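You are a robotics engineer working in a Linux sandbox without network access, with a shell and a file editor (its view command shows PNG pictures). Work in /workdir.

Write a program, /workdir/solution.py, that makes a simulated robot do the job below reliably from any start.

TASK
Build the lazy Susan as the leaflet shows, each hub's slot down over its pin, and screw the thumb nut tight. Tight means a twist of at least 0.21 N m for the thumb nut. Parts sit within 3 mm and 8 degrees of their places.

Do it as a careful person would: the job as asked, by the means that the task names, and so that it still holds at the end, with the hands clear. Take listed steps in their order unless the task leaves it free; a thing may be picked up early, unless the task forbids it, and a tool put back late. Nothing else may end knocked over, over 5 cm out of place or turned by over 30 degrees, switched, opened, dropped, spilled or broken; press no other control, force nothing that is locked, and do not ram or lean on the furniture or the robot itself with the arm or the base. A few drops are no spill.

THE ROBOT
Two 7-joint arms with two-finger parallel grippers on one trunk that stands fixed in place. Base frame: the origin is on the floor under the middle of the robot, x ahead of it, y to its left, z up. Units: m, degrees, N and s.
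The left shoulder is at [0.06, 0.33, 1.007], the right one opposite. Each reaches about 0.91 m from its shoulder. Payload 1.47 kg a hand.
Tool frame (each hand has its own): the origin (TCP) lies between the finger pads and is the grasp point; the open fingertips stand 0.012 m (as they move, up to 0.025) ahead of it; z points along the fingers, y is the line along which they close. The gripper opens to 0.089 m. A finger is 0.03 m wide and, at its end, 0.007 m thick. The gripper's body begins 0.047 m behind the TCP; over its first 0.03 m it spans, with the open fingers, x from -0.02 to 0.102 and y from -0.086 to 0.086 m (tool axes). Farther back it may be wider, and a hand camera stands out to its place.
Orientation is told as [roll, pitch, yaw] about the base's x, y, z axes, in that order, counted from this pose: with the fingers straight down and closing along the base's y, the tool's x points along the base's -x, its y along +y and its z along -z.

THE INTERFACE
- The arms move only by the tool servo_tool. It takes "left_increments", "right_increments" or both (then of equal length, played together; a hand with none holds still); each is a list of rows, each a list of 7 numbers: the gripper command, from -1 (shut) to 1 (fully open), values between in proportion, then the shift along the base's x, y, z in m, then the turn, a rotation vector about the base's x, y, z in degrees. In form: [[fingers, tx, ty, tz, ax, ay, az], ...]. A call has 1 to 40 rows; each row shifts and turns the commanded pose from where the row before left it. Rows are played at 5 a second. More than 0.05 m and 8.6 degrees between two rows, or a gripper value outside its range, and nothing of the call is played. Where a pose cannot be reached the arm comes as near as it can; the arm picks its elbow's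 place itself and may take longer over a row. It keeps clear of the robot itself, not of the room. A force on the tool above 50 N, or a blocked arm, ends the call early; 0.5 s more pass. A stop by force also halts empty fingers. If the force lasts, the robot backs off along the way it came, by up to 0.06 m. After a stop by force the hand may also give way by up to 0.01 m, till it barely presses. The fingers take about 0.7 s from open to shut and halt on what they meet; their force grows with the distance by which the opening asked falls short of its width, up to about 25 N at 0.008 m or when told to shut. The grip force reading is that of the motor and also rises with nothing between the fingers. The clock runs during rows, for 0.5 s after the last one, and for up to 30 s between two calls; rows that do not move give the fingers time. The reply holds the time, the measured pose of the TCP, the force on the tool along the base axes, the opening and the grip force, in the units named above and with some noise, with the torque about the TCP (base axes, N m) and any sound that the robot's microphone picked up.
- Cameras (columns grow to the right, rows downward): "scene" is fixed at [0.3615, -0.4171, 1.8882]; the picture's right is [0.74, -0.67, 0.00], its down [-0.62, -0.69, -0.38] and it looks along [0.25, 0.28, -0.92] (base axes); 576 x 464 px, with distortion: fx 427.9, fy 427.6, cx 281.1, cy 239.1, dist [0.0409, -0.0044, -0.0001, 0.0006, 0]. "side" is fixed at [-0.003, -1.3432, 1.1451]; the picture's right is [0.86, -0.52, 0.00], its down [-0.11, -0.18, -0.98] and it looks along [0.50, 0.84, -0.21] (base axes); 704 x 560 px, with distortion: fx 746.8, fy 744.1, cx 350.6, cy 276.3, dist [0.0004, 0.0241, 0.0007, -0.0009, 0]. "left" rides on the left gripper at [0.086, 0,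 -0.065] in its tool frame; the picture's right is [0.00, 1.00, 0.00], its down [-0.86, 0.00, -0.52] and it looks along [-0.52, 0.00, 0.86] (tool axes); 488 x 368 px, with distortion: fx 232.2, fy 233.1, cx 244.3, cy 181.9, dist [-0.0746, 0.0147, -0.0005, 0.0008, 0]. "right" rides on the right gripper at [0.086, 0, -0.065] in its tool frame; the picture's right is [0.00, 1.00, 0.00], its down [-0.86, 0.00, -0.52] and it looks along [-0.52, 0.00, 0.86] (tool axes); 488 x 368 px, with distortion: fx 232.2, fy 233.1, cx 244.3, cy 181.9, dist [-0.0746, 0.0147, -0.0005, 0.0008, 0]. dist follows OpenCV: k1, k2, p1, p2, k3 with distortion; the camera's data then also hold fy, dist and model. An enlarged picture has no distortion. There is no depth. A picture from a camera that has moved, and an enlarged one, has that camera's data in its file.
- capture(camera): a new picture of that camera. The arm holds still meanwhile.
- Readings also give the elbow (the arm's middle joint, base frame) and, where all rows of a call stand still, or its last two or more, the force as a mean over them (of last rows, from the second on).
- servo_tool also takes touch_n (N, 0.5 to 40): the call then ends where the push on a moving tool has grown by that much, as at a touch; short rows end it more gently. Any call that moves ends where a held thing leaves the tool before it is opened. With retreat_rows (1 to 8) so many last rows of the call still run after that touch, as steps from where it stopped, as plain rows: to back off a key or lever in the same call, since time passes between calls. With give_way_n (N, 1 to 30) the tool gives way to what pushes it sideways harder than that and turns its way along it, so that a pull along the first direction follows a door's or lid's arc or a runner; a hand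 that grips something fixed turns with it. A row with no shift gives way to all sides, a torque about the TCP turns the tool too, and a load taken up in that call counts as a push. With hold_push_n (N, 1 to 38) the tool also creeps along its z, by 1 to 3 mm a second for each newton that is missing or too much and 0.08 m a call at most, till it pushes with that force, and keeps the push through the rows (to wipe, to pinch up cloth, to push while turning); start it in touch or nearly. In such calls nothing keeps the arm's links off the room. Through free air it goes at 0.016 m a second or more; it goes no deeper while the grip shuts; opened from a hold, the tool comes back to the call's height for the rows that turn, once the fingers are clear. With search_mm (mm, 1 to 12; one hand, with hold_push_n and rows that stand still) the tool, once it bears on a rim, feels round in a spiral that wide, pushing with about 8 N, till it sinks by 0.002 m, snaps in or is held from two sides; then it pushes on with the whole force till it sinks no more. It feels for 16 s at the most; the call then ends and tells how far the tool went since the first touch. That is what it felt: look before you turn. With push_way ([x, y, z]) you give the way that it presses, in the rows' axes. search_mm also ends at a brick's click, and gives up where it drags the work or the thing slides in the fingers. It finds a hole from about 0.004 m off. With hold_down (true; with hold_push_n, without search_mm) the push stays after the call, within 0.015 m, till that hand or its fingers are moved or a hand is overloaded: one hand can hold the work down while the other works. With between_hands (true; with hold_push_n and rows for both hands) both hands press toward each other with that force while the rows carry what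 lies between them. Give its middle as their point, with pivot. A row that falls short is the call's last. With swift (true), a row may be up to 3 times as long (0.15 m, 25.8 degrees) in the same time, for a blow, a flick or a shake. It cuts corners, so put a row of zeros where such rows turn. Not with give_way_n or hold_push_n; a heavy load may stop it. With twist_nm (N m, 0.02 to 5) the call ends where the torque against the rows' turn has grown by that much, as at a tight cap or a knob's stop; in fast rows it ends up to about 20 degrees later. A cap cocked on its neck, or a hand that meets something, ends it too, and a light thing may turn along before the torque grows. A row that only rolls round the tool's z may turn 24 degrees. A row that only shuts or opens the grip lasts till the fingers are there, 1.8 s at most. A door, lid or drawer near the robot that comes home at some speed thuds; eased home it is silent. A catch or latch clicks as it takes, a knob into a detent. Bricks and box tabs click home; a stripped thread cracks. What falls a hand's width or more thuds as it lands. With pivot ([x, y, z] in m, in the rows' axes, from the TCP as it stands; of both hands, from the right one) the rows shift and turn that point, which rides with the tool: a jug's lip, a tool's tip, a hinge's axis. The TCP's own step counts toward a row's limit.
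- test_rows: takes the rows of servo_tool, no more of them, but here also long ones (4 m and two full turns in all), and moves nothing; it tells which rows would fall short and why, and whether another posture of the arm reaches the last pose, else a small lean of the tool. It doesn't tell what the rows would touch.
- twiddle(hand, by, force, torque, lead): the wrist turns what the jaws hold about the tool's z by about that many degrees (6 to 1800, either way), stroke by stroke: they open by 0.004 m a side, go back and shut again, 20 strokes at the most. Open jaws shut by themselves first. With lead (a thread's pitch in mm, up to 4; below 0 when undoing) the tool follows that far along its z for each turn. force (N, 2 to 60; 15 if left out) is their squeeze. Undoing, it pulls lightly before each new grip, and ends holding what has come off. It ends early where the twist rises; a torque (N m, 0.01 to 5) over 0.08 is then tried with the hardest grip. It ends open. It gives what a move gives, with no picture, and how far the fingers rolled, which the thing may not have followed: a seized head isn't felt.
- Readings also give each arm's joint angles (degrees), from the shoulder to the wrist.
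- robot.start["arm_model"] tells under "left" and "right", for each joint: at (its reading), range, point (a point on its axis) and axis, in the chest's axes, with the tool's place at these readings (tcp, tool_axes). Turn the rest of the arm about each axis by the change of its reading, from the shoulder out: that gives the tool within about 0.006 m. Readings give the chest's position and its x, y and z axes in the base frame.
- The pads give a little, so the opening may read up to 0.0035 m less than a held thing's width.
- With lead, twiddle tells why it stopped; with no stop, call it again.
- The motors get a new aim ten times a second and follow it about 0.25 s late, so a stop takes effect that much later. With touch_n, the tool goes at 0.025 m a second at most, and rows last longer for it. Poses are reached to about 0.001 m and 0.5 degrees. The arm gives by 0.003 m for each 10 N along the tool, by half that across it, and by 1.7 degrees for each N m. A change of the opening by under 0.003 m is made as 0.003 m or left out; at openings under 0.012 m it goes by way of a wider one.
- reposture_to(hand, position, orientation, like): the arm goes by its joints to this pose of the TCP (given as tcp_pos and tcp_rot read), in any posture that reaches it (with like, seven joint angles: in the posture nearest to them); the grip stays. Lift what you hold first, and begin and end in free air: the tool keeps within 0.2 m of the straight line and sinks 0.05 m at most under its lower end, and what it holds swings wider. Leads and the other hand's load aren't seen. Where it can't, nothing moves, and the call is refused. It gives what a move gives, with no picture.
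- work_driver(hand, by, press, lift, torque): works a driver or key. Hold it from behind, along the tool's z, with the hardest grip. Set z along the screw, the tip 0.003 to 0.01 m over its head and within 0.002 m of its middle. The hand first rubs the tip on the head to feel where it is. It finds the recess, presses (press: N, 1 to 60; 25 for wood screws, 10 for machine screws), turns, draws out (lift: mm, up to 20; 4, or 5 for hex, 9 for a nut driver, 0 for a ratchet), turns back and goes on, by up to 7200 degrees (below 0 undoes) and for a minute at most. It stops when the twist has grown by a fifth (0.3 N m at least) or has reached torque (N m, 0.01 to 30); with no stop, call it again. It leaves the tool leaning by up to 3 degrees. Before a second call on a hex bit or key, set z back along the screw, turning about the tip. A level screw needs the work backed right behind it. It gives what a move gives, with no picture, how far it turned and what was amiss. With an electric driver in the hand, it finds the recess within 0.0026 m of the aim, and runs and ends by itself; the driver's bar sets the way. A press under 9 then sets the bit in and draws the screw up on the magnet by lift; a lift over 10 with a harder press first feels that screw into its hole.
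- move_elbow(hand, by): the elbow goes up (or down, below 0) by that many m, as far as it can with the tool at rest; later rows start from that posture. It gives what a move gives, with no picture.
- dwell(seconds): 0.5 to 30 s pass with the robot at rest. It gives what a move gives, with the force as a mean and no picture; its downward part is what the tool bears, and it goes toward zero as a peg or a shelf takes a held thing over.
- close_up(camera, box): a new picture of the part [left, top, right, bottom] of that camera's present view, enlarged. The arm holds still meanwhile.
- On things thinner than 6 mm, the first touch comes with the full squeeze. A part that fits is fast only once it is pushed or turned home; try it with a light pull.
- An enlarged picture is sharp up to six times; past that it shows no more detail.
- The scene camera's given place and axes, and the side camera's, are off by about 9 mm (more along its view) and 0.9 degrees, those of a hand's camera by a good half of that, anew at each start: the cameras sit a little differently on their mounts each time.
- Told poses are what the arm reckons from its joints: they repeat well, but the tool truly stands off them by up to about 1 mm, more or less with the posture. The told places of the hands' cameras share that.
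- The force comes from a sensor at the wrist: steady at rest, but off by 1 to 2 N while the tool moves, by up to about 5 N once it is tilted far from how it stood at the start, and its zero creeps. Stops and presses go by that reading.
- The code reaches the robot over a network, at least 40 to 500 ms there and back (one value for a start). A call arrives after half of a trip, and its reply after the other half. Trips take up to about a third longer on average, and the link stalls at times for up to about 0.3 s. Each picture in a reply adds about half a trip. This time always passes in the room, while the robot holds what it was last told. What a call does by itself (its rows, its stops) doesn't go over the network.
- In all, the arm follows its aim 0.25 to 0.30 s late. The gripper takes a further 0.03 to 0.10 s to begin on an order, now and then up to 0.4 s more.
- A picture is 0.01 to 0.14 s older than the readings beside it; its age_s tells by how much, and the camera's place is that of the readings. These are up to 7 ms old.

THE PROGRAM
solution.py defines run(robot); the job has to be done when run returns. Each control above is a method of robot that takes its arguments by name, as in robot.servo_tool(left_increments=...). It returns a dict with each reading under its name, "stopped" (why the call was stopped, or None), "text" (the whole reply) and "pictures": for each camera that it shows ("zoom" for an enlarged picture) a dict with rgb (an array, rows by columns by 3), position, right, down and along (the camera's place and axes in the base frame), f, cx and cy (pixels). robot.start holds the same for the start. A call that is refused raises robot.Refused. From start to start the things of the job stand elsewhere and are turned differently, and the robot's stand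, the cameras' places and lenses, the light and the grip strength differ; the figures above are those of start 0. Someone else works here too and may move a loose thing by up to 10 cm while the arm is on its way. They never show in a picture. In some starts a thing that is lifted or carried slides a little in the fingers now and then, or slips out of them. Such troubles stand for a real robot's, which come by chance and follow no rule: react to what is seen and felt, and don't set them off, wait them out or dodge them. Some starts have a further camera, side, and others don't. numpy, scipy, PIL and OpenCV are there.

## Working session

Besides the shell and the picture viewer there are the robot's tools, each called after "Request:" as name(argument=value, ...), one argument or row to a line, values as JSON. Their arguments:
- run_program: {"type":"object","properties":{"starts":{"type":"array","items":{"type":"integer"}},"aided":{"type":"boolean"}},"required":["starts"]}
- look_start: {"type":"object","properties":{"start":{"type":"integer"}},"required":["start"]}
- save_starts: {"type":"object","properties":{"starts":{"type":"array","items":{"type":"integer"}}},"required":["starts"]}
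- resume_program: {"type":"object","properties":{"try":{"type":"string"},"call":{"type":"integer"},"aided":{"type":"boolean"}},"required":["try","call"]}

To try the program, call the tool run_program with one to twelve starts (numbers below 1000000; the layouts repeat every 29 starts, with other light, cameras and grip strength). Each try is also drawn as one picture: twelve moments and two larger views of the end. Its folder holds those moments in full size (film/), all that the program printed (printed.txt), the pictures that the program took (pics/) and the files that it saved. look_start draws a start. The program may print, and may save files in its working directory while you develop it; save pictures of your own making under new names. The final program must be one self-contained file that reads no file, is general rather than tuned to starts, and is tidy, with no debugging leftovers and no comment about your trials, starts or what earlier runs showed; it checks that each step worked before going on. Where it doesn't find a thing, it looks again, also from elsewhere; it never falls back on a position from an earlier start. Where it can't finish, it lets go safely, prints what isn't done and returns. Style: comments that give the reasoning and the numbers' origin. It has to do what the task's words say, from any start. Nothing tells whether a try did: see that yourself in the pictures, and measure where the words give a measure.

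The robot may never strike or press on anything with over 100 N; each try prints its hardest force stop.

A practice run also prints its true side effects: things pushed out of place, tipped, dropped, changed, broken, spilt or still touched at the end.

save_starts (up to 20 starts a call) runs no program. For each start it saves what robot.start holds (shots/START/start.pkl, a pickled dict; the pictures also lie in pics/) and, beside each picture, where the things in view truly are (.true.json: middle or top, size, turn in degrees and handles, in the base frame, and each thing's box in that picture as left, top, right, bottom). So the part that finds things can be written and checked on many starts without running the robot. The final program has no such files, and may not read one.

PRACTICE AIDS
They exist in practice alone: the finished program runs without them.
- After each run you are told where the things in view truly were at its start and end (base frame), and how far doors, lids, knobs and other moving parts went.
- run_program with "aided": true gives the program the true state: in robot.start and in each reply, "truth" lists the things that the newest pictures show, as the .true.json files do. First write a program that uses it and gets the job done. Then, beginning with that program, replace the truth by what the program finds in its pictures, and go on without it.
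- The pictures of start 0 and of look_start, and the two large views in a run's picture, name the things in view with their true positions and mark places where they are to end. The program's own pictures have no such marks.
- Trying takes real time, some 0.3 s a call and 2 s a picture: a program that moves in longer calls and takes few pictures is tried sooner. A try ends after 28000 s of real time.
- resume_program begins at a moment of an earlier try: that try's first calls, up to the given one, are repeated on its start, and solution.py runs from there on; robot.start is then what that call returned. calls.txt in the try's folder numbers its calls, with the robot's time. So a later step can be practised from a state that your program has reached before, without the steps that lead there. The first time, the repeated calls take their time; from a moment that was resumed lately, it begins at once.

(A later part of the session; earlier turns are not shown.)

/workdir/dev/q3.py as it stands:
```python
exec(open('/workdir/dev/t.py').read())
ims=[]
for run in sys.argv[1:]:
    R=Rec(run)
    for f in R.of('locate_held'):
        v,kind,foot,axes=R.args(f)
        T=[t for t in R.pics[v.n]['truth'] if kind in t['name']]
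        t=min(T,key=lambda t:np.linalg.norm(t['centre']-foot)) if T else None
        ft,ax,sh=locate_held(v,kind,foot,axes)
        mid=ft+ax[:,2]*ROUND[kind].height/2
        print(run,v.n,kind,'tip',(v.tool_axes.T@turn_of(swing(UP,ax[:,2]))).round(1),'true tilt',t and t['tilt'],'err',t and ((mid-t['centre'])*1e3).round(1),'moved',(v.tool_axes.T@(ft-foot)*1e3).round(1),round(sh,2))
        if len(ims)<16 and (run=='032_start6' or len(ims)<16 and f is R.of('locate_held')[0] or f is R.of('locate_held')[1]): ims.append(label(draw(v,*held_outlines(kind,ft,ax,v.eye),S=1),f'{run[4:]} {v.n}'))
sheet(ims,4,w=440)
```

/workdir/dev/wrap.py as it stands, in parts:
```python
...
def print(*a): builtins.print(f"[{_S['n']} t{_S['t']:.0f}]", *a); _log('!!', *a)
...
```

Request:
run_program(
  starts=[0,3,5,7,9,10,11,12,13,14],
  aided=true,
)

```text
start 0: the program ran to its end; ended at 943 s after 473 calls; force stops 0; side effects: none; picture: runs/033_start0/film.png
truly, at the start (base frame, m): carousel base middle [0.764, -0.101, 0.761], turned -102.0 degrees; carousel pole middle [0.545, -0.105, 0.759], turned -2.0 degrees; shelf pin middle [0.67, 0.067, 0.757], turned -88.0 degrees; shelf hub middle [0.568, 0.12, 0.751], turned -99.0 degrees; bearing ring middle [0.584, 0.191, 0.744], turned -106.0 degrees; carousel shelf middle [0.755, 0.225, 0.755], turned -90.0 degrees; shelf collar middle [0.556, 0.267, 0.747], turned -101.0 degrees; shelf pin middle [0.689, -0.271, 0.757], turned -87.0 degrees; shelf hub middle [0.592, -0.319, 0.751], turned -93.0 degrees; bearing ring middle [0.561, -0.403, 0.744], turned -95.0 degrees; carousel shelf middle [0.794, -0.466, 0.755], turned -99.0 degrees; shelf collar middle [0.572, -0.465, 0.747], turned -90.0 degrees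; pivot plate middle [0.561, 0.353, 0.746], turned -84.0 degrees; thumb nut middle [0.597, -0.591, 0.747], turned -68.0 degrees; pin rest middle [0.67, 0.067, 0.748], turned -88.0 degrees; pole rest middle [0.546, -0.105, 0.749], turned -92.0 degrees
truly, at the end (base frame, m): carousel base middle [0.764, -0.101, 0.761], turned -102.0 degrees; carousel pole middle [0.764, -0.101, 0.892], turned 76.0 degrees; shelf pin middle [0.763, -0.101, 0.916], turned -105.0 degrees; shelf hub middle [0.763, -0.101, 0.922], turned -105.0 degrees; bearing ring middle [0.764, -0.1, 0.822], turned -126.0 degrees; carousel shelf middle [0.764, -0.101, 0.841], turned -117.0 degrees; shelf collar middle [0.763, -0.101, 0.978], turned -130.0 degrees; shelf pin middle [0.764, -0.101, 0.801], turned -106.0 degrees; shelf hub middle [0.764, -0.101, 0.807], turned -105.0 degrees; bearing ring middle [0.763, -0.101, 0.937], turned -72.0 degrees; carousel shelf middle [0.763, -0.101, 0.956], turned -71.0 degrees; shelf collar middle [0.764, -0.101, 0.863], turned -89.0 degrees; pivot plate middle [0.763, -0.1, 1.013], turned -122.0 degrees; thumb nut middle [0.764, -0.101, 1.026], turned -2.0 degrees; pin rest middle [0.689, -0.27, 0.748], turned -87.0 degrees; pin rest middle [0.67, 0.066, 0.748], turned -88.0 degrees
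[326 t604] pull [ 0.2 -0.6 -3.8] 0.0036000000000000476 [-0.3 -0.6 -2.3]
[471 t935] The thumb nut took 0.27 N m.
[471 t935] The lazy Susan is built.
calls 473 time 943 cpu 52

start 3: the program ran to its end; ended at 1047 s after 502 calls; force stops 0; side effects: none; picture: runs/033_start3/film.png
truly, at the start (base frame, m): carousel base middle [0.786, -0.094, 0.761], turned -83.0 degrees; carousel pole middle [0.571, -0.081, 0.759], turned -6.0 degrees; shelf pin middle [0.728, 0.069, 0.757], turned -102.0 degrees; shelf hub middle [0.583, 0.13, 0.751], turned -100.0 degrees; bearing ring middle [0.555, 0.211, 0.744], turned -92.0 degrees; carousel shelf middle [0.768, 0.268, 0.755], turned -94.0 degrees; shelf collar middle [0.564, 0.268, 0.747], turned -95.0 degrees; shelf pin middle [0.647, -0.309, 0.757], turned -93.0 degrees; shelf hub middle [0.657, -0.38, 0.751], turned -72.0 degrees; bearing ring middle [0.578, -0.347, 0.744], turned -114.0 degrees; carousel shelf middle [0.874, -0.433, 0.755], turned -92.0 degrees; shelf collar middle [0.575, -0.455, 0.747], turned -77.0 degrees; pivot plate middle [0.581, 0.341, 0.746], turned -101.0 degrees; thumb nut middle [0.629, -0.507, 0.747], turned -110.0 degrees; pole rest middle [0.572, -0.08, 0.749], turned -96.0 degrees; pin rest middle [0.647, -0.308, 0.748], turned -93.0 degrees
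truly, at the end (base frame, m): carousel base middle [0.786, -0.094, 0.761], turned -83.0 degrees; carousel pole middle [0.786, -0.094, 0.892], turned 94.0 degrees; shelf pin middle [0.786, -0.095, 0.801], turned -86.0 degrees; shelf hub middle [0.787, -0.094, 0.807], turned -86.0 degrees; bearing ring middle [0.786, -0.095, 0.937], turned -118.0 degrees; carousel shelf middle [0.786, -0.095, 0.956], turned -122.0 degrees; shelf collar middle [0.786, -0.095, 0.978], turned -112.0 degrees; shelf pin middle [0.787, -0.094, 0.916], turned -86.0 degrees; shelf hub middle [0.787, -0.094, 0.922], turned -86.0 degrees; bearing ring middle [0.787, -0.094, 0.822], turned -98.0 degrees; carousel shelf middle [0.787, -0.094, 0.841], turned -70.0 degrees; shelf collar middle [0.786, -0.094, 0.863], turned -49.0 degrees; pivot plate middle [0.785, -0.094, 1.013], turned -92.0 degrees; thumb nut middle [0.786, -0.094, 1.026], turned -51.0 degrees; pin rest middle [0.647, -0.309, 0.748], turned -93.0 degrees; pin rest middle [0.729, 0.07, 0.748], turned -102.0 degrees
[333 t616] pull [-0.2 -1.  -3.8] 0.0040000000000000036 [-0.4 -1.6 -2.6]
[501 t1043] The thumb nut took 0.24 N m.
[501 t1043] The lazy Susan is built.
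calls 502 time 1046 cpu 50

start 5: the program ran to its end; ended at 792 s after 346 calls; force stops 0; side effects: none; picture: runs/033_start5/film.png
truly, at the start (base frame, m): carousel base middle [0.734, -0.117, 0.761], turned -92.0 degrees; carousel pole middle [0.563, -0.062, 0.759], turned -9.0 degrees; shelf pin middle [0.703, 0.038, 0.757], turned -112.0 degrees; shelf hub middle [0.551, 0.134, 0.751], turned -96.0 degrees; bearing ring middle [0.552, 0.214, 0.744], turned -89.0 degrees; carousel shelf middle [0.755, 0.225, 0.755], turned -90.0 degrees; shelf collar middle [0.591, 0.305, 0.747], turned -101.0 degrees; shelf pin middle [0.75, -0.291, 0.757], turned -93.0 degrees; shelf hub middle [0.647, -0.387, 0.751], turned -102.0 degrees; bearing ring middle [0.659, -0.285, 0.744], turned -53.0 degrees; carousel shelf middle [0.846, -0.465, 0.755], turned -91.0 degrees; shelf collar middle [0.621, -0.468, 0.747], turned -75.0 degrees; pivot plate middle [0.557, 0.383, 0.746], turned -91.0 degrees; thumb nut middle [0.641, -0.543, 0.747], turned -90.0 degrees; pole rest middle [0.564, -0.061, 0.749], turned -99.0 degrees; pin rest middle [0.703, 0.038, 0.748], turned -112.0 degrees
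truly, at the end (base frame, m): carousel base middle [0.734, -0.117, 0.761], turned -92.0 degrees; carousel pole middle [0.735, -0.117, 0.892], turned 88.0 degrees; shelf pin middle [0.735, -0.117, 0.801], turned -91.0 degrees; shelf hub middle [0.735, -0.117, 0.922], turned -93.0 degrees; bearing ring middle [0.735, -0.117, 0.937], turned -109.0 degrees; carousel shelf middle [0.735, -0.116, 0.841], turned -115.0 degrees; shelf collar middle [0.591, 0.305, 0.747], turned -101.0 degrees; shelf pin middle [0.735, -0.116, 0.917], turned -93.0 degrees; shelf hub middle [0.735, -0.117, 0.807], turned -91.0 degrees; bearing ring middle [0.735, -0.116, 0.822], turned -38.0 degrees; carousel shelf middle [0.85, -0.466, 0.755], turned -89.0 degrees; shelf collar middle [0.735, -0.116, 0.863], turned -44.0 degrees; pivot plate middle [0.557, 0.383, 0.746], turned -91.0 degrees; thumb nut middle [0.641, -0.543, 0.747], turned -90.0 degrees; pin rest middle [0.749, -0.291, 0.748], turned -93.0 degrees; pin rest middle [0.703, 0.038, 0.748], turned -112.0 degrees
[271 t612] fit the upper shelf: no free way for the right hand
[285 t645] fit the upper shelf: no free way for the right hand
[299 t679] fit the upper shelf: no free way for the right hand
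[313 t712] fit the upper shelf: no free way for the right hand
[327 t745] fit the upper shelf: no free way for the right hand
[341 t778] fit the upper shelf: no free way for the right hand
[341 t778] Stopped: six attempts failed. Not done: fit the upper shelf, fit the upper collar, fit the pivot plate, screw the thumb nut tight.
calls 346 time 792 cpu 60

start 7: the program ran to its end; ended at 217 s after 95 calls; force stops 0; side effects: none; picture: runs/033_start7/film.png
truly, at the start (base frame, m): carousel base middle [0.737, -0.105, 0.761], turned -92.0 degrees; carousel pole middle [0.558, -0.1, 0.759], turned 5.0 degrees; shelf pin middle [0.703, 0.054, 0.757], turned -76.0 degrees; shelf hub middle [0.569, 0.124, 0.751], turned -102.0 degrees; bearing ring middle [0.56, 0.191, 0.744], turned -76.0 degrees; carousel shelf middle [0.755, 0.225, 0.755], turned -90.0 degrees; shelf collar middle [0.582, 0.265, 0.747], turned -96.0 degrees; shelf pin middle [0.674, -0.264, 0.757], turned -82.0 degrees; shelf hub middle [0.57, -0.314, 0.751], turned -103.0 degrees; bearing ring middle [0.595, -0.383, 0.744], turned -70.0 degrees; carousel shelf middle [0.784, -0.453, 0.755], turned -81.0 degrees; shelf collar middle [0.542, -0.489, 0.747], turned -88.0 degrees; pivot plate middle [0.574, 0.392, 0.746], turned -112.0 degrees; thumb nut middle [0.581, -0.59, 0.747], turned -67.0 degrees; pole rest middle [0.559, -0.099, 0.749], turned -85.0 degrees; pin rest middle [0.674, -0.263, 0.748], turned -82.0 degrees
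truly, at the end (base frame, m): carousel base middle [0.796, -0.099, 0.761], turned -91.0 degrees; carousel pole middle [0.561, -0.098, 0.759], turned 6.0 degrees; shelf pin middle [0.703, 0.054, 0.757], turned -76.0 degrees; shelf hub middle [0.569, 0.124, 0.751], turned -102.0 degrees; bearing ring middle [0.56, 0.191, 0.744], turned -76.0 degrees; carousel shelf middle [0.755, 0.225, 0.755], turned -90.0 degrees; shelf collar middle [0.582, 0.265, 0.747], turned -96.0 degrees; shelf pin middle [0.674, -0.264, 0.757], turned -82.0 degrees; shelf hub middle [0.57, -0.314, 0.751], turned -103.0 degrees; bearing ring middle [0.595, -0.383, 0.744], turned -70.0 degrees; carousel shelf middle [0.784, -0.453, 0.755], turned -81.0 degrees; shelf collar middle [0.542, -0.489, 0.747], turned -88.0 degrees; pivot plate middle [0.574, 0.392, 0.746], turned -112.0 degrees; thumb nut middle [0.581, -0.59, 0.747], turned -67.0 degrees; pin rest middle [0.674, -0.263, 0.748], turned -82.0 degrees; pin rest middle [0.703, 0.054, 0.748], turned -76.0 degrees
[47 t100] stand the pole in the base: the tang and the socket are not to be seen
[59 t130] stand the pole in the base: the pole's ends are not to be told
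[79 t174] stand the pole in the base: the tang and the socket are not to be seen
[90 t203] stand the pole in the base: the pole's ends are not to be told
[92 t203] stand the pole in the base: the pole's ends are not to be told
[94 t203] stand the pole in the base: the pole's ends are not to be told
[94 t203] Stopped: six attempts failed. Not done: stand the pole in the base, fit the lower pin, fit the lower hub, fit the lower ring, fit the lower shelf, fit the lower collar, fit the upper pin, fit the upper hub, fit the upper ring, fit the upper shelf, fit the upper collar, fit the pivot plate, screw the thumb nut tight.
calls 95 time 216 cpu 35

start 9: the program ran to its end; ended at 867 s after 457 calls; force stops 0; side effects: none; picture: runs/033_start9/film.png
truly, at the start (base frame, m): carousel base middle [0.749, -0.108, 0.761], turned -89.0 degrees; carousel pole middle [0.571, -0.113, 0.759], turned -4.0 degrees; shelf pin middle [0.641, 0.059, 0.757], turned -95.0 degrees; shelf hub middle [0.551, 0.065, 0.751], turned -89.0 degrees; bearing ring middle [0.558, 0.172, 0.744], turned -99.0 degrees; carousel shelf middle [0.755, 0.225, 0.755], turned -90.0 degrees; shelf collar middle [0.557, 0.278, 0.747], turned -59.0 degrees; shelf pin middle [0.728, -0.257, 0.757], turned -80.0 degrees; shelf hub middle [0.599, -0.337, 0.751], turned -76.0 degrees; bearing ring middle [0.554, -0.411, 0.744], turned -88.0 degrees; carousel shelf middle [0.833, -0.453, 0.755], turned -79.0 degrees; shelf collar middle [0.631, -0.479, 0.747], turned -71.0 degrees; pivot plate middle [0.678, 0.402, 0.746], turned -102.0 degrees; thumb nut middle [0.635, -0.608, 0.747], turned -80.0 degrees; pin rest middle [0.641, 0.059, 0.748], turned -95.0 degrees; pole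 rest middle [0.571, -0.112, 0.749], turned -94.0 degrees
truly, at the end (base frame, m): carousel base middle [0.749, -0.108, 0.761], turned -89.0 degrees; carousel pole middle [0.749, -0.108, 0.892], turned 88.0 degrees; shelf pin middle [0.751, -0.108, 0.916], turned -93.0 degrees; shelf hub middle [0.75, -0.108, 0.807], turned -91.0 degrees; bearing ring middle [0.75, -0.108, 0.822], turned -116.0 degrees; carousel shelf middle [0.75, -0.108, 0.841], turned -117.0 degrees; shelf collar middle [0.749, -0.108, 0.978], turned -85.0 degrees; shelf pin middle [0.75, -0.108, 0.801], turned -92.0 degrees; shelf hub middle [0.75, -0.108, 0.922], turned -94.0 degrees; bearing ring middle [0.75, -0.108, 0.937], turned -64.0 degrees; carousel shelf middle [0.749, -0.108, 0.956], turned -60.0 degrees; shelf collar middle [0.75, -0.108, 0.863], turned -42.0 degrees; pivot plate middle [0.749, -0.107, 1.013], turned -151.0 degrees; thumb nut middle [0.749, -0.108, 1.026], turned -21.0 degrees; pin rest middle [0.728, -0.256, 0.748], turned -81.0 degrees; pin rest middle [0.641, 0.06, 0.748], turned -95.0 degrees
[333 t576] pull [ 0.   1.  -0.8] 0.0040000000000000036 [-0.2  0.5 -0.8]
[455 t860] The thumb nut took 0.41 N m.
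[455 t860] The lazy Susan is built.
calls 457 time 867 cpu 50

start 10: the program ran to its end; ended at 615 s after 343 calls; force stops 0; side effects: none; picture: runs/033_start10/film.png
truly, at the start (base frame, m): carousel base middle [0.737, -0.098, 0.761], turned -92.0 degrees; carousel pole middle [0.568, -0.143, 0.759], turned 5.0 degrees; shelf pin middle [0.668, 0.062, 0.757], turned -91.0 degrees; shelf hub middle [0.58, 0.11, 0.751], turned -79.0 degrees; bearing ring middle [0.584, 0.175, 0.744], turned -99.0 degrees; carousel shelf middle [0.755, 0.225, 0.755], turned -90.0 degrees; shelf collar middle [0.571, 0.322, 0.747], turned -73.0 degrees; shelf pin middle [0.646, -0.302, 0.757], turned -54.0 degrees; shelf hub middle [0.664, -0.378, 0.751], turned -95.0 degrees; bearing ring middle [0.671, -0.487, 0.744], turned -83.0 degrees; carousel shelf middle [0.846, -0.443, 0.755], turned -89.0 degrees; shelf collar middle [0.661, -0.55, 0.747], turned -118.0 degrees; pivot plate middle [0.652, 0.411, 0.746], turned -96.0 degrees; thumb nut middle [0.569, -0.529, 0.747], turned -120.0 degrees; pole rest middle [0.569, -0.142, 0.749], turned -85.0 degrees; pin rest middle [0.646, -0.302, 0.748], turned -54.0 degrees
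truly, at the end (base frame, m): carousel base middle [0.737, -0.098, 0.761], turned -92.0 degrees; carousel pole middle [0.737, -0.098, 0.892], turned 88.0 degrees; shelf pin middle [0.738, -0.098, 0.801], turned -92.0 degrees; shelf hub middle [0.738, -0.098, 0.807], turned -93.0 degrees; bearing ring middle [0.738, -0.098, 0.822], turned -114.0 degrees; carousel shelf middle [0.738, -0.098, 0.841], turned -114.0 degrees; shelf collar middle [0.738, -0.098, 0.863], turned -105.0 degrees; shelf pin middle [0.738, -0.097, 0.916], turned -93.0 degrees; shelf hub middle [0.738, -0.098, 0.922], turned -93.0 degrees; bearing ring middle [0.738, -0.098, 0.937], turned -51.0 degrees; carousel shelf middle [0.738, -0.098, 0.956], turned -62.0 degrees; shelf collar middle [0.737, -0.098, 0.978], turned -80.0 degrees; pivot plate middle [0.738, -0.098, 1.013], turned -137.0 degrees; thumb nut middle [0.569, -0.529, 0.747], turned -120.0 degrees; pin rest middle [0.646, -0.302, 0.748], turned -54.0 degrees; pin rest middle [0.668, 0.062, 0.748], turned -91.0 degrees
[215 t400] fit the upper hub: the hub is not where it was seen
[217 t402] fit the upper hub: the hub is not where it was seen
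[342 t611] Stopped: the plate does not come down to its seat. Not done: fit the pivot plate, screw the thumb nut tight.
calls 343 time 615 cpu 51

start 11: the program ran to its end; ended at 447 s after 242 calls; force stops 0; side effects: none; picture: runs/033_start11/film.png
truly, at the start (base frame, m): carousel base middle [0.802, -0.084, 0.761], turned -84.0 degrees; carousel pole middle [0.574, -0.121, 0.759], turned 7.0 degrees; shelf pin middle [0.736, 0.078, 0.757], turned -61.0 degrees; shelf hub middle [0.562, 0.084, 0.751], turned -109.0 degrees; bearing ring middle [0.591, 0.207, 0.744], turned -75.0 degrees; carousel shelf middle [0.772, 0.258, 0.755], turned -92.0 degrees; shelf collar middle [0.559, 0.143, 0.747], turned -90.0 degrees; shelf pin middle [0.666, -0.284, 0.757], turned -109.0 degrees; shelf hub middle [0.655, -0.366, 0.751], turned -87.0 degrees; bearing ring middle [0.558, -0.312, 0.744], turned -99.0 degrees; carousel shelf middle [0.866, -0.373, 0.755], turned -100.0 degrees; shelf collar middle [0.557, -0.474, 0.747], turned -61.0 degrees; pivot plate middle [0.578, 0.389, 0.746], turned -79.0 degrees; thumb nut middle [0.555, -0.578, 0.747], turned -58.0 degrees; pole rest middle [0.574, -0.121, 0.749], turned -83.0 degrees; pin rest middle [0.666, -0.284, 0.748], turned -109.0 degrees
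truly, at the end (base frame, m): carousel base middle [0.802, -0.084, 0.761], turned -84.0 degrees; carousel pole middle [0.803, -0.084, 0.892], turned 96.0 degrees; shelf pin middle [0.802, -0.084, 0.801], turned -86.0 degrees; shelf hub middle [0.803, -0.084, 0.807], turned -87.0 degrees; bearing ring middle [0.591, 0.207, 0.744], turned -75.0 degrees; carousel shelf middle [0.772, 0.258, 0.755], turned -92.0 degrees; shelf collar middle [0.803, -0.085, 0.863], turned -102.0 degrees; shelf pin middle [0.662, -0.295, 0.751], turned -136.0 degrees; shelf hub middle [0.655, -0.366, 0.751], turned -87.0 degrees; bearing ring middle [0.803, -0.084, 0.822], turned -85.0 degrees; carousel shelf middle [0.803, -0.084, 0.841], turned -79.0 degrees; shelf collar middle [0.557, -0.474, 0.747], turned -61.0 degrees; pivot plate middle [0.578, 0.389, 0.746], turned -79.0 degrees; thumb nut middle [0.555, -0.578, 0.747], turned -58.0 degrees; pin rest middle [0.666, -0.283, 0.748], turned -110.0 degrees; pin rest middle [0.736, 0.079, 0.748], turned -61.0 degrees
[186 t345] fit the upper pin: the pin slipped out of the fingers
[198 t365] fit the upper pin: the fingers met something beside the pin
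[209 t384] fit the upper pin: the fingers met something beside the pin
[219 t403] fit the upper pin: the fingers met something beside the pin
[229 t422] fit the upper pin: the fingers met something beside the pin
[240 t442] fit the upper pin: the fingers met something beside the pin
[240 t442] Stopped: six attempts failed. Not done: fit the upper pin, fit the upper hub, fit the upper ring, fit the upper shelf, fit the upper collar, fit the pivot plate, screw the thumb nut tight.
calls 242 time 447 cpu 50

start 12: the program ran to its end; ended at 342 s after 170 calls; force stops 0; side effects: none; picture: runs/033_start12/film.png
truly, at the start (base frame, m): carousel base middle [0.72, -0.075, 0.761], turned -90.0 degrees; carousel pole middle [0.573, -0.131, 0.759], turned -1.0 degrees; shelf pin middle [0.711, 0.067, 0.757], turned -94.0 degrees; shelf hub middle [0.596, 0.137, 0.751], turned -84.0 degrees; bearing ring middle [0.579, 0.211, 0.744], turned -86.0 degrees; carousel shelf middle [0.766, 0.242, 0.755], turned -89.0 degrees; shelf collar middle [0.59, 0.278, 0.747], turned -115.0 degrees; shelf pin middle [0.635, -0.232, 0.757], turned -78.0 degrees; shelf hub middle [0.664, -0.333, 0.751], turned -91.0 degrees; bearing ring middle [0.584, -0.382, 0.744], turned -103.0 degrees; carousel shelf middle [0.876, -0.391, 0.755], turned -67.0 degrees; shelf collar middle [0.615, -0.469, 0.747], turned -81.0 degrees; pivot plate middle [0.573, 0.366, 0.746], turned -85.0 degrees; thumb nut middle [0.575, -0.528, 0.747], turned -71.0 degrees; pole rest middle [0.574, -0.13, 0.749], turned -91.0 degrees; pin rest middle [0.635, -0.231, 0.748], turned -78.0 degrees
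truly, at the end (base frame, m): carousel base middle [0.72, -0.075, 0.761], turned -90.0 degrees; carousel pole middle [0.72, -0.076, 0.892], turned 90.0 degrees; shelf pin middle [0.72, -0.076, 0.801], turned -91.0 degrees; shelf hub middle [0.721, -0.076, 0.807], turned -91.0 degrees; bearing ring middle [0.72, -0.076, 0.822], turned -105.0 degrees; carousel shelf middle [0.721, -0.076, 0.841], turned -107.0 degrees; shelf collar middle [0.59, 0.278, 0.747], turned -115.0 degrees; shelf pin middle [0.635, -0.232, 0.757], turned -78.0 degrees; shelf hub middle [0.664, -0.333, 0.751], turned -91.0 degrees; bearing ring middle [0.584, -0.382, 0.744], turned -103.0 degrees; carousel shelf middle [0.876, -0.391, 0.755], turned -67.0 degrees; shelf collar middle [0.615, -0.469, 0.747], turned -81.0 degrees; pivot plate middle [0.573, 0.366, 0.746], turned -85.0 degrees; thumb nut middle [0.575, -0.528, 0.747], turned -71.0 degrees; pin rest middle [0.635, -0.231, 0.748], turned -78.0 degrees; pin rest middle [0.711, 0.067, 0.748], turned -94.0 degrees
[168 t336] Stopped: the shelf does not come down to its seat. Not done: fit the lower shelf, fit the lower collar, fit the upper pin, fit the upper hub, fit the upper ring, fit the upper shelf, fit the upper collar, fit the pivot plate, screw the thumb nut tight.
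calls 170 time 342 cpu 30

start 13: the program ran to its end; ended at 936 s after 479 calls; force stops 0; side effects: none; picture: runs/033_start13/film.png
truly, at the start (base frame, m): carousel base middle [0.736, -0.083, 0.761], turned -94.0 degrees; carousel pole middle [0.557, -0.118, 0.759], turned 5.0 degrees; shelf pin middle [0.644, 0.066, 0.757], turned -93.0 degrees; shelf hub middle [0.564, 0.065, 0.751], turned -91.0 degrees; bearing ring middle [0.56, 0.166, 0.744], turned -114.0 degrees; carousel shelf middle [0.755, 0.225, 0.755], turned -90.0 degrees; shelf collar middle [0.567, 0.303, 0.747], turned -85.0 degrees; shelf pin middle [0.684, -0.258, 0.757], turned -86.0 degrees; shelf hub middle [0.573, -0.321, 0.751], turned -85.0 degrees; bearing ring middle [0.556, -0.395, 0.744], turned -88.0 degrees; carousel shelf middle [0.787, -0.474, 0.755], turned -116.0 degrees; shelf collar middle [0.559, -0.467, 0.747], turned -119.0 degrees; pivot plate middle [0.665, 0.407, 0.746], turned -103.0 degrees; thumb nut middle [0.577, -0.526, 0.747], turned -76.0 degrees; pole rest middle [0.558, -0.117, 0.749], turned -85.0 degrees; pin rest middle [0.684, -0.258, 0.748], turned -86.0 degrees
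truly, at the end (base frame, m): carousel base middle [0.736, -0.083, 0.761], turned -94.0 degrees; carousel pole middle [0.736, -0.083, 0.892], turned 84.0 degrees; shelf pin middle [0.736, -0.083, 0.916], turned -95.0 degrees; shelf hub middle [0.736, -0.083, 0.807], turned -99.0 degrees; bearing ring middle [0.736, -0.083, 0.822], turned -139.0 degrees; carousel shelf middle [0.736, -0.083, 0.841], turned -110.0 degrees; shelf collar middle [0.736, -0.083, 0.863], turned -116.0 degrees; shelf pin middle [0.736, -0.083, 0.801], turned -99.0 degrees; shelf hub middle [0.737, -0.083, 0.922], turned -95.0 degrees; bearing ring middle [0.735, -0.083, 0.937], turned -59.0 degrees; carousel shelf middle [0.735, -0.083, 0.956], turned -87.0 degrees; shelf collar middle [0.736, -0.083, 0.978], turned -90.0 degrees; pivot plate middle [0.735, -0.082, 1.013], turned -126.0 degrees; thumb nut middle [0.736, -0.083, 1.026], turned -10.0 degrees; pin rest middle [0.683, -0.258, 0.748], turned -86.0 degrees; pin rest middle [0.644, 0.066, 0.748], turned -93.0 degrees
[310 t558] fit the pivot plate: the plate slipped out of the fingers
[356 t634] pull [ 0.4  1.  -2.2] 0.0040000000000000036 [ 0.2  0.5 -2. ]
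[477 t929] The thumb nut took 0.30 N m.
[477 t929] The lazy Susan is built.
calls 479 time 936 cpu 53

start 14: the program ran to its end; ended at 970 s after 469 calls; force stops 0; side effects: none; picture: runs/033_start14/film.png
truly, at the start (base frame, m): carousel base middle [0.753, -0.083, 0.761], turned -92.0 degrees; carousel pole middle [0.553, -0.128, 0.759], turned 1.0 degrees; shelf pin middle [0.658, 0.071, 0.757], turned -87.0 degrees; shelf hub middle [0.574, 0.06, 0.751], turned -67.0 degrees; bearing ring middle [0.566, 0.143, 0.744], turned -79.0 degrees; carousel shelf middle [0.755, 0.239, 0.755], turned -91.0 degrees; shelf collar middle [0.558, 0.212, 0.747], turned -97.0 degrees; shelf pin middle [0.647, -0.247, 0.757], turned -110.0 degrees; shelf hub middle [0.58, -0.335, 0.751], turned -112.0 degrees; bearing ring middle [0.645, -0.332, 0.744], turned -88.0 degrees; carousel shelf middle [0.835, -0.362, 0.755], turned -86.0 degrees; shelf collar middle [0.572, -0.422, 0.747], turned -103.0 degrees; pivot plate middle [0.565, 0.355, 0.746], turned -110.0 degrees; thumb nut middle [0.617, -0.598, 0.747], turned -80.0 degrees; pole rest middle [0.554, -0.127, 0.749], turned -89.0 degrees; pin rest middle [0.658, 0.072, 0.748], turned -87.0 degrees
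truly, at the end (base frame, m): carousel base middle [0.753, -0.083, 0.761], turned -92.0 degrees; carousel pole middle [0.753, -0.083, 0.892], turned 86.0 degrees; shelf pin middle [0.753, -0.083, 0.801], turned -95.0 degrees; shelf hub middle [0.753, -0.083, 0.807], turned -95.0 degrees; bearing ring middle [0.753, -0.083, 0.937], turned -93.0 degrees; carousel shelf middle [0.752, -0.082, 0.956], turned -113.0 degrees; shelf collar middle [0.753, -0.082, 0.863], turned -118.0 degrees; shelf pin middle [0.752, -0.083, 0.916], turned -94.0 degrees; shelf hub middle [0.753, -0.083, 0.922], turned -95.0 degrees; bearing ring middle [0.753, -0.082, 0.822], turned -62.0 degrees; carousel shelf middle [0.754, -0.082, 0.841], turned -68.0 degrees; shelf collar middle [0.752, -0.082, 0.978], turned -81.0 degrees; pivot plate middle [0.752, -0.082, 1.013], turned -153.0 degrees; thumb nut middle [0.753, -0.083, 1.026], turned -13.0 degrees; pin rest middle [0.646, -0.249, 0.748], turned -109.0 degrees; pin rest middle [0.658, 0.072, 0.748], turned -87.0 degrees
[327 t634] pull [ 1.1  0.  -2.5] 0.0039000000000000146 [ 0.6  0.  -2.2]
[467 t963] The thumb nut took 0.41 N m.
[467 t963] The lazy Susan is built.
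calls 469 time 970 cpu 52
```

```bash
cd /workdir; cat > dev/c.sh <<'E'
#!/bin/bash
# c.sh run regex before after [width] : context round the first match, joints dropped
grep -m${6:-1} -B$3 -A$4 -E "$2" /workdir/runs/$1/log.txt | sed -E 's/serv //; s/\["?(left|right) joints allow[^]]*\]"?\]?//; s/  +/ /g; s/\[ /[/g; s/, /,/g; s/\[-?[0-9]+ -?[0-9]+ -?[0-9]+ [0-9]+ -?[0-9]+ -?[0-9]+ -?[0-9]+\]//; s/stopped in row/stop/; s/the force on the tool changed by as much as/F/' | cut -c1-${5:-150}
E
chmod +x dev/c.sh; dev/c.sh 033_start11 "pin slipped" 9 0; echo; dev/c.sh 033_start13 "plate slipped" 6 6; echo; dev/c.sh 033_start10 "plate does not" 15 0;  echo; dev/c.sh 033_start12 "shelf does not" 22 0
```

```text
 ~ locate_lying_pin V179 -> ([0.6663 -0.2838 0.7565] -19.319 0.869)
180 t337 r 5 [0.6507 -0.2787 0.7973] az-20 F [0.6,-0.4,-0.2] M 0.01 o 0.0173  
181 zoom r pin[0.666,-0.284,0.757]y-109t90 hub[0.655,-0.366,0.751]y-87t0
 ~ locate_lying_pin V181 -> ([0.6662 -0.2842 0.7565] -19.443 0.929)
182 t338 r 3 [0.6497 -0.2781 0.789 ] az-19 F [0.8,-0.3,-0.5] M -0.01 o 0.0173  
183 t340 r 8 [0.6511 -0.2781 0.7769] az-19 F [0.6,-0.2,-0.2] M 0.0 o 0.0173  touch 
184 t342 r 3 [0.6511 -0.2781 0.7769] az-19 F [0.9,-0.2,-0.3] M -0.02 o 0.0061  
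185 t343 r 4 [0.6509 -0.2784 0.791 ] az-19 F [0.6,0.0,-0.4] M -0.03 o 0.0061  
186 t345 r 4 [0.6502 -0.2784 0.8615] az-19 F [0.8,-0.1,-0.3] M -0.02 o 0.0  ['stop 4 (right hand): the held thing left the tool; the commanded pose is
!! fit the upper pin: the pin slipped out of the fingers

 ~ locate_lying V305 plate -> ([0.6652 0.4067 0.74 ] 1.000)
306 t550 l 3 [0.655 0.4057 0.7826] az8 F [0.1,-0.8,0.1] M 0.11 o 0.07  
307 t552 l 7 [0.6548 0.4045 0.7653] az8 F [-0.2,-0.8,0.3] M 0.1 o 0.07  touch 
308 t554 l 3 [0.655 0.4049 0.7655] az8 F [-0.1,-0.9,0.3] M 0.12 o 0.0532  
309 t556 l 6 [0.6549 0.405 0.8105] az8 F [-0.1,-1.0,-0.2] M 0.12 o 0.0532  
310 t558 l 15 [0.643 0.2756 0.8903] az-5 F [0.1,-1.3,0.0] M 0.16 o 0.0  ['stop 5 (left hand): the held thing left the tool; the commanded pose is now 
!! fit the pivot plate: the plate slipped out of the fingers
311 t560 l 5 [0.5494 0.3199 0.8901] az-0 F [0.0,-1.0,0.2] M 0.14 o 0.0  
312 t562 r 6 [0.5238 -0.2945 0.8799] az9 F [-0.2,-0.2,-0.3] M 0.02 o 0.0  
313 t564 r 4 [0.5196 -0.2591 0.8995] az9 F [-0.1,-0.4,-0.3] M 0.05 o 0.0  
 ~ map 314 
315 t566 r 4 [0.5253 -0.2959 0.8804] az-0 F [-0.3,-0.3,-0.4] M 0.04 o 0.0  
316 t568 r 6 [0.5499 -0.4402 0.8899] az-0 F [-0.4,0.0,-0.3] M 0.01 o 0.0  

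328 t590 l 3 [0.735 -0.0951 1.0661] az-32 F [-2.3,-1.1,0.9] M 0.28 o 0.0521  
329 t593 l 13 [0.7346 -0.0952 1.0431] az-32 F [-2.6,-1.1,1.8] M 0.28 o 0.0521  touch ['stop 11 (left hand): F was asked; the commanded pose now l']
330 t594 l 4 [0.7309 -0.0929 1.0422] az-32 F [-3.0,-1.1,1.1] M 0.33 o 0.0521  
331 t596 l 3 [0.7329 -0.0935 1.0425] az-33 F [-2.9,-1.0,0.8] M 0.28 o 0.0521  
332 t597 l 5 [0.7329 -0.0938 1.0422] az-32 F [-2.4,-0.9,1.6] M 0.26 o 0.0521  touch ['stop 4 (left hand): F was asked; the commanded pose now li']
333 t598 l 4 [0.7292 -0.0917 1.0417] az-32 F [-3.3,-1.0,3.5] M 0.34 o 0.0521  
334 t600 l 3 [0.7311 -0.0929 1.0418] az-33 F [-3.4,-0.9,2.4] M 0.33 o 0.0521  
335 t601 l 5 [0.7312 -0.0926 1.0417] az-33 F [-3.4,-1.1,2.2] M 0.35 o 0.0521  touch ['stop 4 (left hand): F was asked; the commanded pose now li']
336 t603 l 4 [0.7272 -0.0905 1.0406] az-32 F [-4.0,-0.9,3.7] M 0.4 o 0.0521  
337 t604 l 3 [0.7294 -0.0917 1.0409] az-32 F [-3.6,-1.1,2.8] M 0.39 o 0.0521  
338 t605 l 5 [0.7288 -0.092 1.0408] az-32 F [-3.5,-1.0,2.4] M 0.39 o 0.0521  touch ['stop 4 (left hand): F was asked; the commanded pose now li']
339 t607 l 4 [0.7259 -0.0896 1.0391] az-32 F [-4.1,-0.8,3.0] M 0.39 o 0.0521  
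340 t608 l 3 [0.7274 -0.0908 1.0394] az-32 F [-3.2,-1.1,1.5] M 0.38 o 0.0521  
341 t610 l 3 [0.7274 -0.0909 1.0394] az-32 F [-3.1,-0.9,1.0] M 0.36 o 0.068  
342 t611 l 4 [0.6765 -0.059 1.0691] az-32 F [-3.1,-1.0,1.3] M 0.37 o 0.068  
!! Stopped: the plate does not come down to its seat. Not done: fit the pivot plate,screw the thumb nut tight.

148 t297 l 6 [0.652 -0.0325 1.1088] az-32 F [-0.4,0.8,-2.4] M -0.04 o 0.0328  
149 t299 l 3 [0.6517 -0.0324 1.0789] az-32 F [-0.6,0.7,-3.0] M -0.02 o 0.0328  
150 zoom l shelf[0.662,-0.04,1.05]y-107t1 pole[0.721,-0.076,0.892]y90t0
 ~ locate_held V150 shelf -> ([0.6625 -0.0397 1.0374] R[-0.4 -0.1 -24.2] 0.960)
151 t302 l 4 [0.7102 -0.0695 1.0821] az-31 F [-0.3,0.9,-2.1] M -0.06 o 0.0328  
152 t303 l 3 [0.7116 -0.0685 1.0759] az-31 F [-0.5,0.6,-2.6] M -0.02 o 0.0328  
153 t304 l 3 [0.7106 -0.0687 1.0751] az-31 F [-0.2,0.6,-2.4] M -0.05 o 0.0328  
154 t309 l 18 [0.7111 -0.069 1.0284] az-31 F [-0.2,0.4,-2.6] M -0.03 o 0.0328  touch 
155 t316 l 35 [0.7113 -0.0691 0.8721] az-32 F [-0.9,0.6,-0.4] M -0.03 o 0.0328  touch ['stop 34 (left hand): F was asked; the commanded pose now l']
156 t318 l 3 [0.7089 -0.0677 0.8716] az-31 F [-1.0,1.1,0.7] M -0.05 o 0.0328  
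157 t319 l 3 [0.7096 -0.0686 0.8716] az-32 F [-0.1,0.0,-0.3] M -0.03 o 0.0328  
158 t321 l 4 [0.71 -0.0691 0.8713] az-31 F [-0.6,0.6,0.6] M -0.01 o 0.0328  touch ['stop 4 (left hand): F was asked; the commanded pose now li']
159 t322 l 3 [0.7084 -0.0678 0.8708] az-32 F [-1.7,1.0,1.0] M -0.05 o 0.0328  
160 t324 l 3 [0.7096 -0.0682 0.871 ] az-31 F [-0.5,0.4,0.2] M -0.05 o 0.0328  
161 t325 l 4 [0.7093 -0.0684 0.8709] az-31 F [-0.3,0.6,1.2] M -0.03 o 0.0328  touch ['stop 3 (left hand): F was asked; the commanded pose now li']
162 t327 l 3 [0.7074 -0.0674 0.8702] az-31 F [-1.1,1.2,0.9] M -0.05 o 0.0328  
163 t328 l 3 [0.7085 -0.0682 0.8703] az-31 F [-0.9,1.1,0.1] M -0.04 o 0.0328  
164 t330 l 4 [0.708 -0.0677 0.8701] az-31 F [-0.2,0.9,1.2] M -0.06 o 0.0328  touch ['stop 3 (left hand): F was asked; the commanded pose now li']
165 t331 l 3 [0.7063 -0.0669 0.8693] az-31 F [-0.8,0.8,0.7] M -0.02 o 0.0328  
166 t332 l 3 [0.7073 -0.0672 0.8698] az-31 F [-0.2,0.0,0.1] M -0.07 o 0.0328  
167 t334 l 3 [0.7073 -0.0671 0.8698] az-31 F [0.0,0.6,0.2] M -0.06 o 0.0496  
168 t336 l 4 [0.656 -0.0362 0.8992] az-31 F [-0.2,0.4,0.2] M -0.02 o 0.0496  
!! Stopped: the shelf does not come down to its seat. Not done: fit the lower shelf,fit the lower collar,fit the upper pin,fit the upper hub,fit the u
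```

```bash
cd /workdir && dev/c.sh 033_start10 "locate_held V3[0-9]+ plate" 9 8; echo;  dev/c.sh 033_start12 "locate_held V150" 11 0; python3 dev/q3.py 033_start{0,3,5,9,10,11,12,13,14} > /tmp/h.txt; python3 - <<'E'
import re,numpy as np
for l in open('/tmp/h.txt'):
    m=re.match(r'033_(\S+) (\d+) (\w+) tip \[(.*?)\] true tilt (\S+) err (\[.*?\]|None) moved \[(.*?)\] (\S+)',l)
    tip=float(m[4].split()[1]); mv=np.array(m[7].split(),float); err=np.array(m[6].strip('[]').split(),float) if m[6]!='None' else np.zeros(3)
    if abs(tip)>2 or m[5] not in('0','None') or np.abs(mv).max()>2 or np.abs(err).max()>2 or float(m[8])<0.7: print(m[1],m[2],m[3],'tip',tip,'true',m[5],'err',err,'moved',mv,m[8])
E
wc -l /tmp/h.txt
```

```text
316 zoom l plate[0.652,0.411,0.746]y-96t0 pin[0.737,-0.098,0.801]y-92t90
 ~ locate_lying V316 plate -> ([0.6531 0.4114 0.74 ] 0.787)
317 t573 l 3 [0.6433 0.4104 0.7826] az8 F [-2.3,-1.6,2.1] M 0.17 o 0.0697  
318 t575 l 7 [0.6438 0.4099 0.7662] az8 F [-2.0,-1.3,1.9] M 0.14 o 0.0697  touch 
319 t577 l 3 [0.6437 0.41 0.7662] az8 F [-2.3,-1.3,2.0] M 0.14 o 0.0521  
320 t579 l 6 [0.643 0.4096 0.8111] az8 F [-2.0,-1.2,1.7] M 0.12 o 0.0521  
321 t580 l 3 [0.643 0.4098 0.8407] az8 F [-2.1,-1.6,1.7] M 0.17 o 0.0521  
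322 t584 l 15 [0.6691 -0.054 1.0699] az-33 F [-2.7,-0.8,0.5] M 0.29 o 0.0521  
323 zoom l plate[0.675,-0.06,1.041]y-138t4 collar[0.737,-0.098,0.978]y-80t1
 ~ locate_held V323 plate -> ([0.6758 -0.0595 1.0388] R[-2. -7.9 -40.4] 0.611)
324 zoom l plate[0.676,-0.059,1.041]y-138t4 collar[0.737,-0.098,0.978]y-80t1
 ~ locate_pole_top V324 -> ([0.738 -0.0983 1.0084] 0.934)
325 t586 l 4 [0.7348 -0.095 1.0727] az-32 F [-2.2,-1.0,1.0] M 0.26 o 0.0521  
326 t587 l 3 [0.735 -0.0951 1.0672] az-32 F [-2.3,-0.7,0.8] M 0.22 o 0.0521  
327 t589 l 3 [0.7353 -0.0965 1.066 ] az-33 F [-2.5,-0.9,0.9] M 0.26 o 0.0521  
328 t590 l 3 [0.735 -0.0951 1.0661] az-32 F [-2.3,-1.1,0.9] M 0.28 o 0.0521  
329 t593 l 13 [0.7346 -0.0952 1.0431] az-32 F [-2.6,-1.1,1.8] M 0.28 o 0.0521  touch ['stop 11 (left hand): F was asked; the commanded pose now l']
330 t594 l 4 [0.7309 -0.0929 1.0422] az-32 F [-3.0,-1.1,1.1] M 0.33 o 0.0521  

141 t283 l 4 [0.7552 0.2426 0.824 ] az-7 F [-0.1,0.2,-0.1] M -0.02 o 0.0496  
142 zoom l shelf[0.766,0.242,0.755]y-89t0 collar[0.59,0.278,0.747]y-115t0
 ~ locate_lying V142 shelf -> ([0.767 0.2422 0.74 ] 0.925)
143 t285 l 3 [0.7549 0.2437 0.8104] az-7 F [-0.1,0.3,0.0] M -0.03 o 0.0496  
144 t288 l 11 [0.7547 0.2435 0.7764] az-7 F [-0.3,0.2,-0.3] M 0.0 o 0.0496  touch 
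145 t290 l 3 [0.7547 0.2436 0.7765] az-7 F [-0.2,0.2,-0.2] M -0.06 o 0.0336  
146 t292 l 6 [0.7548 0.2435 0.8209] az-7 F [-0.1,0.2,-2.8] M -0.01 o 0.0336  
147 t295 l 10 [0.6852 0.1222 1.0941] az-7 F [-0.1,0.1,-2.8] M -0.01 o 0.0332  
148 t297 l 6 [0.652 -0.0325 1.1088] az-32 F [-0.4,0.8,-2.4] M -0.04 o 0.0328  
149 t299 l 3 [0.6517 -0.0324 1.0789] az-32 F [-0.6,0.7,-3.0] M -0.02 o 0.0328  
150 zoom l shelf[0.662,-0.04,1.05]y-107t1 pole[0.721,-0.076,0.892]y90t0
 ~ locate_held V150 shelf -> ([0.6625 -0.0397 1.0374] R[-0.4 -0.1 -24.2] 0.960)
start0 101 hub tip 0.2 true 1 err [-1.   0.9 -0.6] moved [-0.4 -1.1  0.2] 0.96
start0 162 collar tip 2.3 true 2 err [-1.3  0.8 -0.5] moved [ 0.3 -0.7  1.4] 0.9
start0 238 ring tip 0.3 true 1 err [-1.1  0.7 -0.3] moved [ 0.2 -1.2  0.9] 1.0
start0 259 shelf tip 0.1 true 0 err [-1.3  0.6 -0.1] moved [-5.4 -0.8  2.5] 0.96
start0 279 collar tip -0.6 true 1 err [0.1 0.2 1.5] moved [ 1.1  0.  -0.9] 0.96
start0 319 nut tip 0.2 true 0 err [-1.6  1.7 -1.5] moved [-0.1 -0.9  2.1] 0.94
start3 124 ring tip 0.5 true 1 err [ 0.2 -1.1  0. ] moved [ 0.3  0.4 -0.1] 1.0
start3 225 hub tip 0.4 true 1 err [-0.4 -1.3 -0.3] moved [-0.8  0.2 -0.7] 0.92
start3 308 plate tip -0.5 true 1 err [0.6 0.3 1.1] moved [ 0.9  0.5 -1.1] 0.98
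start3 327 nut tip -0.1 true 1 err [ 0.4 -0.1 -2.7] moved [-2.3 -0.1  2.7] 0.94
start5 125 ring tip 0.5 true 1 err [-0.5 -0.4  0.5] moved [-0.1 -0.7 -0.2] 0.98
start5 232 hub tip 0.6 true 1 err [1.2 0.1 0.4] moved [ 0.2 -0.6 -0.2] 0.94
start9 144 shelf tip 0.5 true 1 err [0.7 0.2 1.4] moved [ 0.8 -0.4 -0.4] 0.94
start9 242 ring tip 0.2 true 1 err [-0.6  0.3  0.3] moved [ 0.4 -0.3  0.6] 1.0
start9 263 shelf tip -0.3 true 1 err [-0.2  0.7  0.8] moved [ 1.1 -1.3  0.9] 0.96
start9 285 collar tip -0.7 true 1 err [ 0.1 -0.2  1.3] moved [ 0.8 -0.4 -0.8] 1.0
start9 325 nut tip 0.2 true 1 err [-0.3  0.6 -1.2] moved [-0.8 -0.5  1.8] 0.96
start10 121 ring tip 0.2 true 0 err [ 0.7 -0.4  2.4] moved [ 1.4  0.3 -1.3] 0.98
start10 161 collar tip 0.1 true 0 err [0.5 0.2 2.2] moved [ 2.   0.5 -1.1] 0.98
start10 228 hub tip 0.6 true 1 err [-0.1  0.7 -0.6] moved [-0.2 -0.6  0.6] 0.9
start10 245 ring tip -0.4 true 1 err [-0.2  0.1  0.4] moved [ 1.3 -4.5 -0.1] 1.0
start10 255 ring tip -0.1 true 1 err [-0.4  1.1  0.7] moved [-0.7  4.   0.1] 1.0
start10 277 shelf tip 0.4 true 1 err [0.  1.  0.8] moved [ 0.4 -0.5 -0.9] 0.83
start10 300 collar tip 0.4 true 1 err [-0.   1.   0.9] moved [0.3 0.5 0. ] 0.92
start10 323 plate tip 8.0 true 4 err [0.1 1.  3.8] moved [-4.7  1.   1.6] 0.61
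start11 128 ring tip 0.2 true 1 err [0.3 0.2 0.4] moved [ 0.2 -0.7 -0.5] 0.91
start11 168 collar tip 0.1 true 1 err [-0.  -1.   1.9] moved [ 1.7  0.2 -0. ] 0.92
start12 126 ring tip 0.1 true 0 err [0.6 0.7 2.2] moved [ 1.1  0.4 -1.1] 1.0
start12 150 shelf tip 0.2 true 1 err [0.5 0.4 2.4] moved [-4.2  0.5  2.9] 0.96
start13 167 collar tip 0.4 true 1 err [0.4 0.  0.6] moved [ 0.8 -0.2 -1. ] 0.98
start13 245 ring tip 0.2 true 1 err [ 0.  -0.4  0. ] moved [-0.2 -4.  -0.4] 1.0
start13 330 plate tip -0.6 true 1 err [ 1.  -0.9 -0.5] moved [ 0.1 -0.1  0.5] 0.81
start13 348 nut tip 0.4 true 1 err [ 0.4  0.5 -3.1] moved [-1.8 -0.5  2.4] 0.9
start14 164 collar tip -0.4 true 1 err [-0.6 -0.   1.1] moved [ 0.9 -0.1 -0.7] 0.96
start14 239 ring tip 0.3 true 1 err [ 0.2 -0.7  1.4] moved [ 0.7 -0.4 -0. ] 1.0
start14 302 plate tip 0.2 true 1 err [ 0.1 -0.4 -0.1] moved [0.  0.1 0.5] 0.95
start14 319 nut tip 0.3 true 1 err [-0.3  0.5 -3.1] moved [-2.5 -0.2  2.3] 0.88
73 /tmp/h.txt
```

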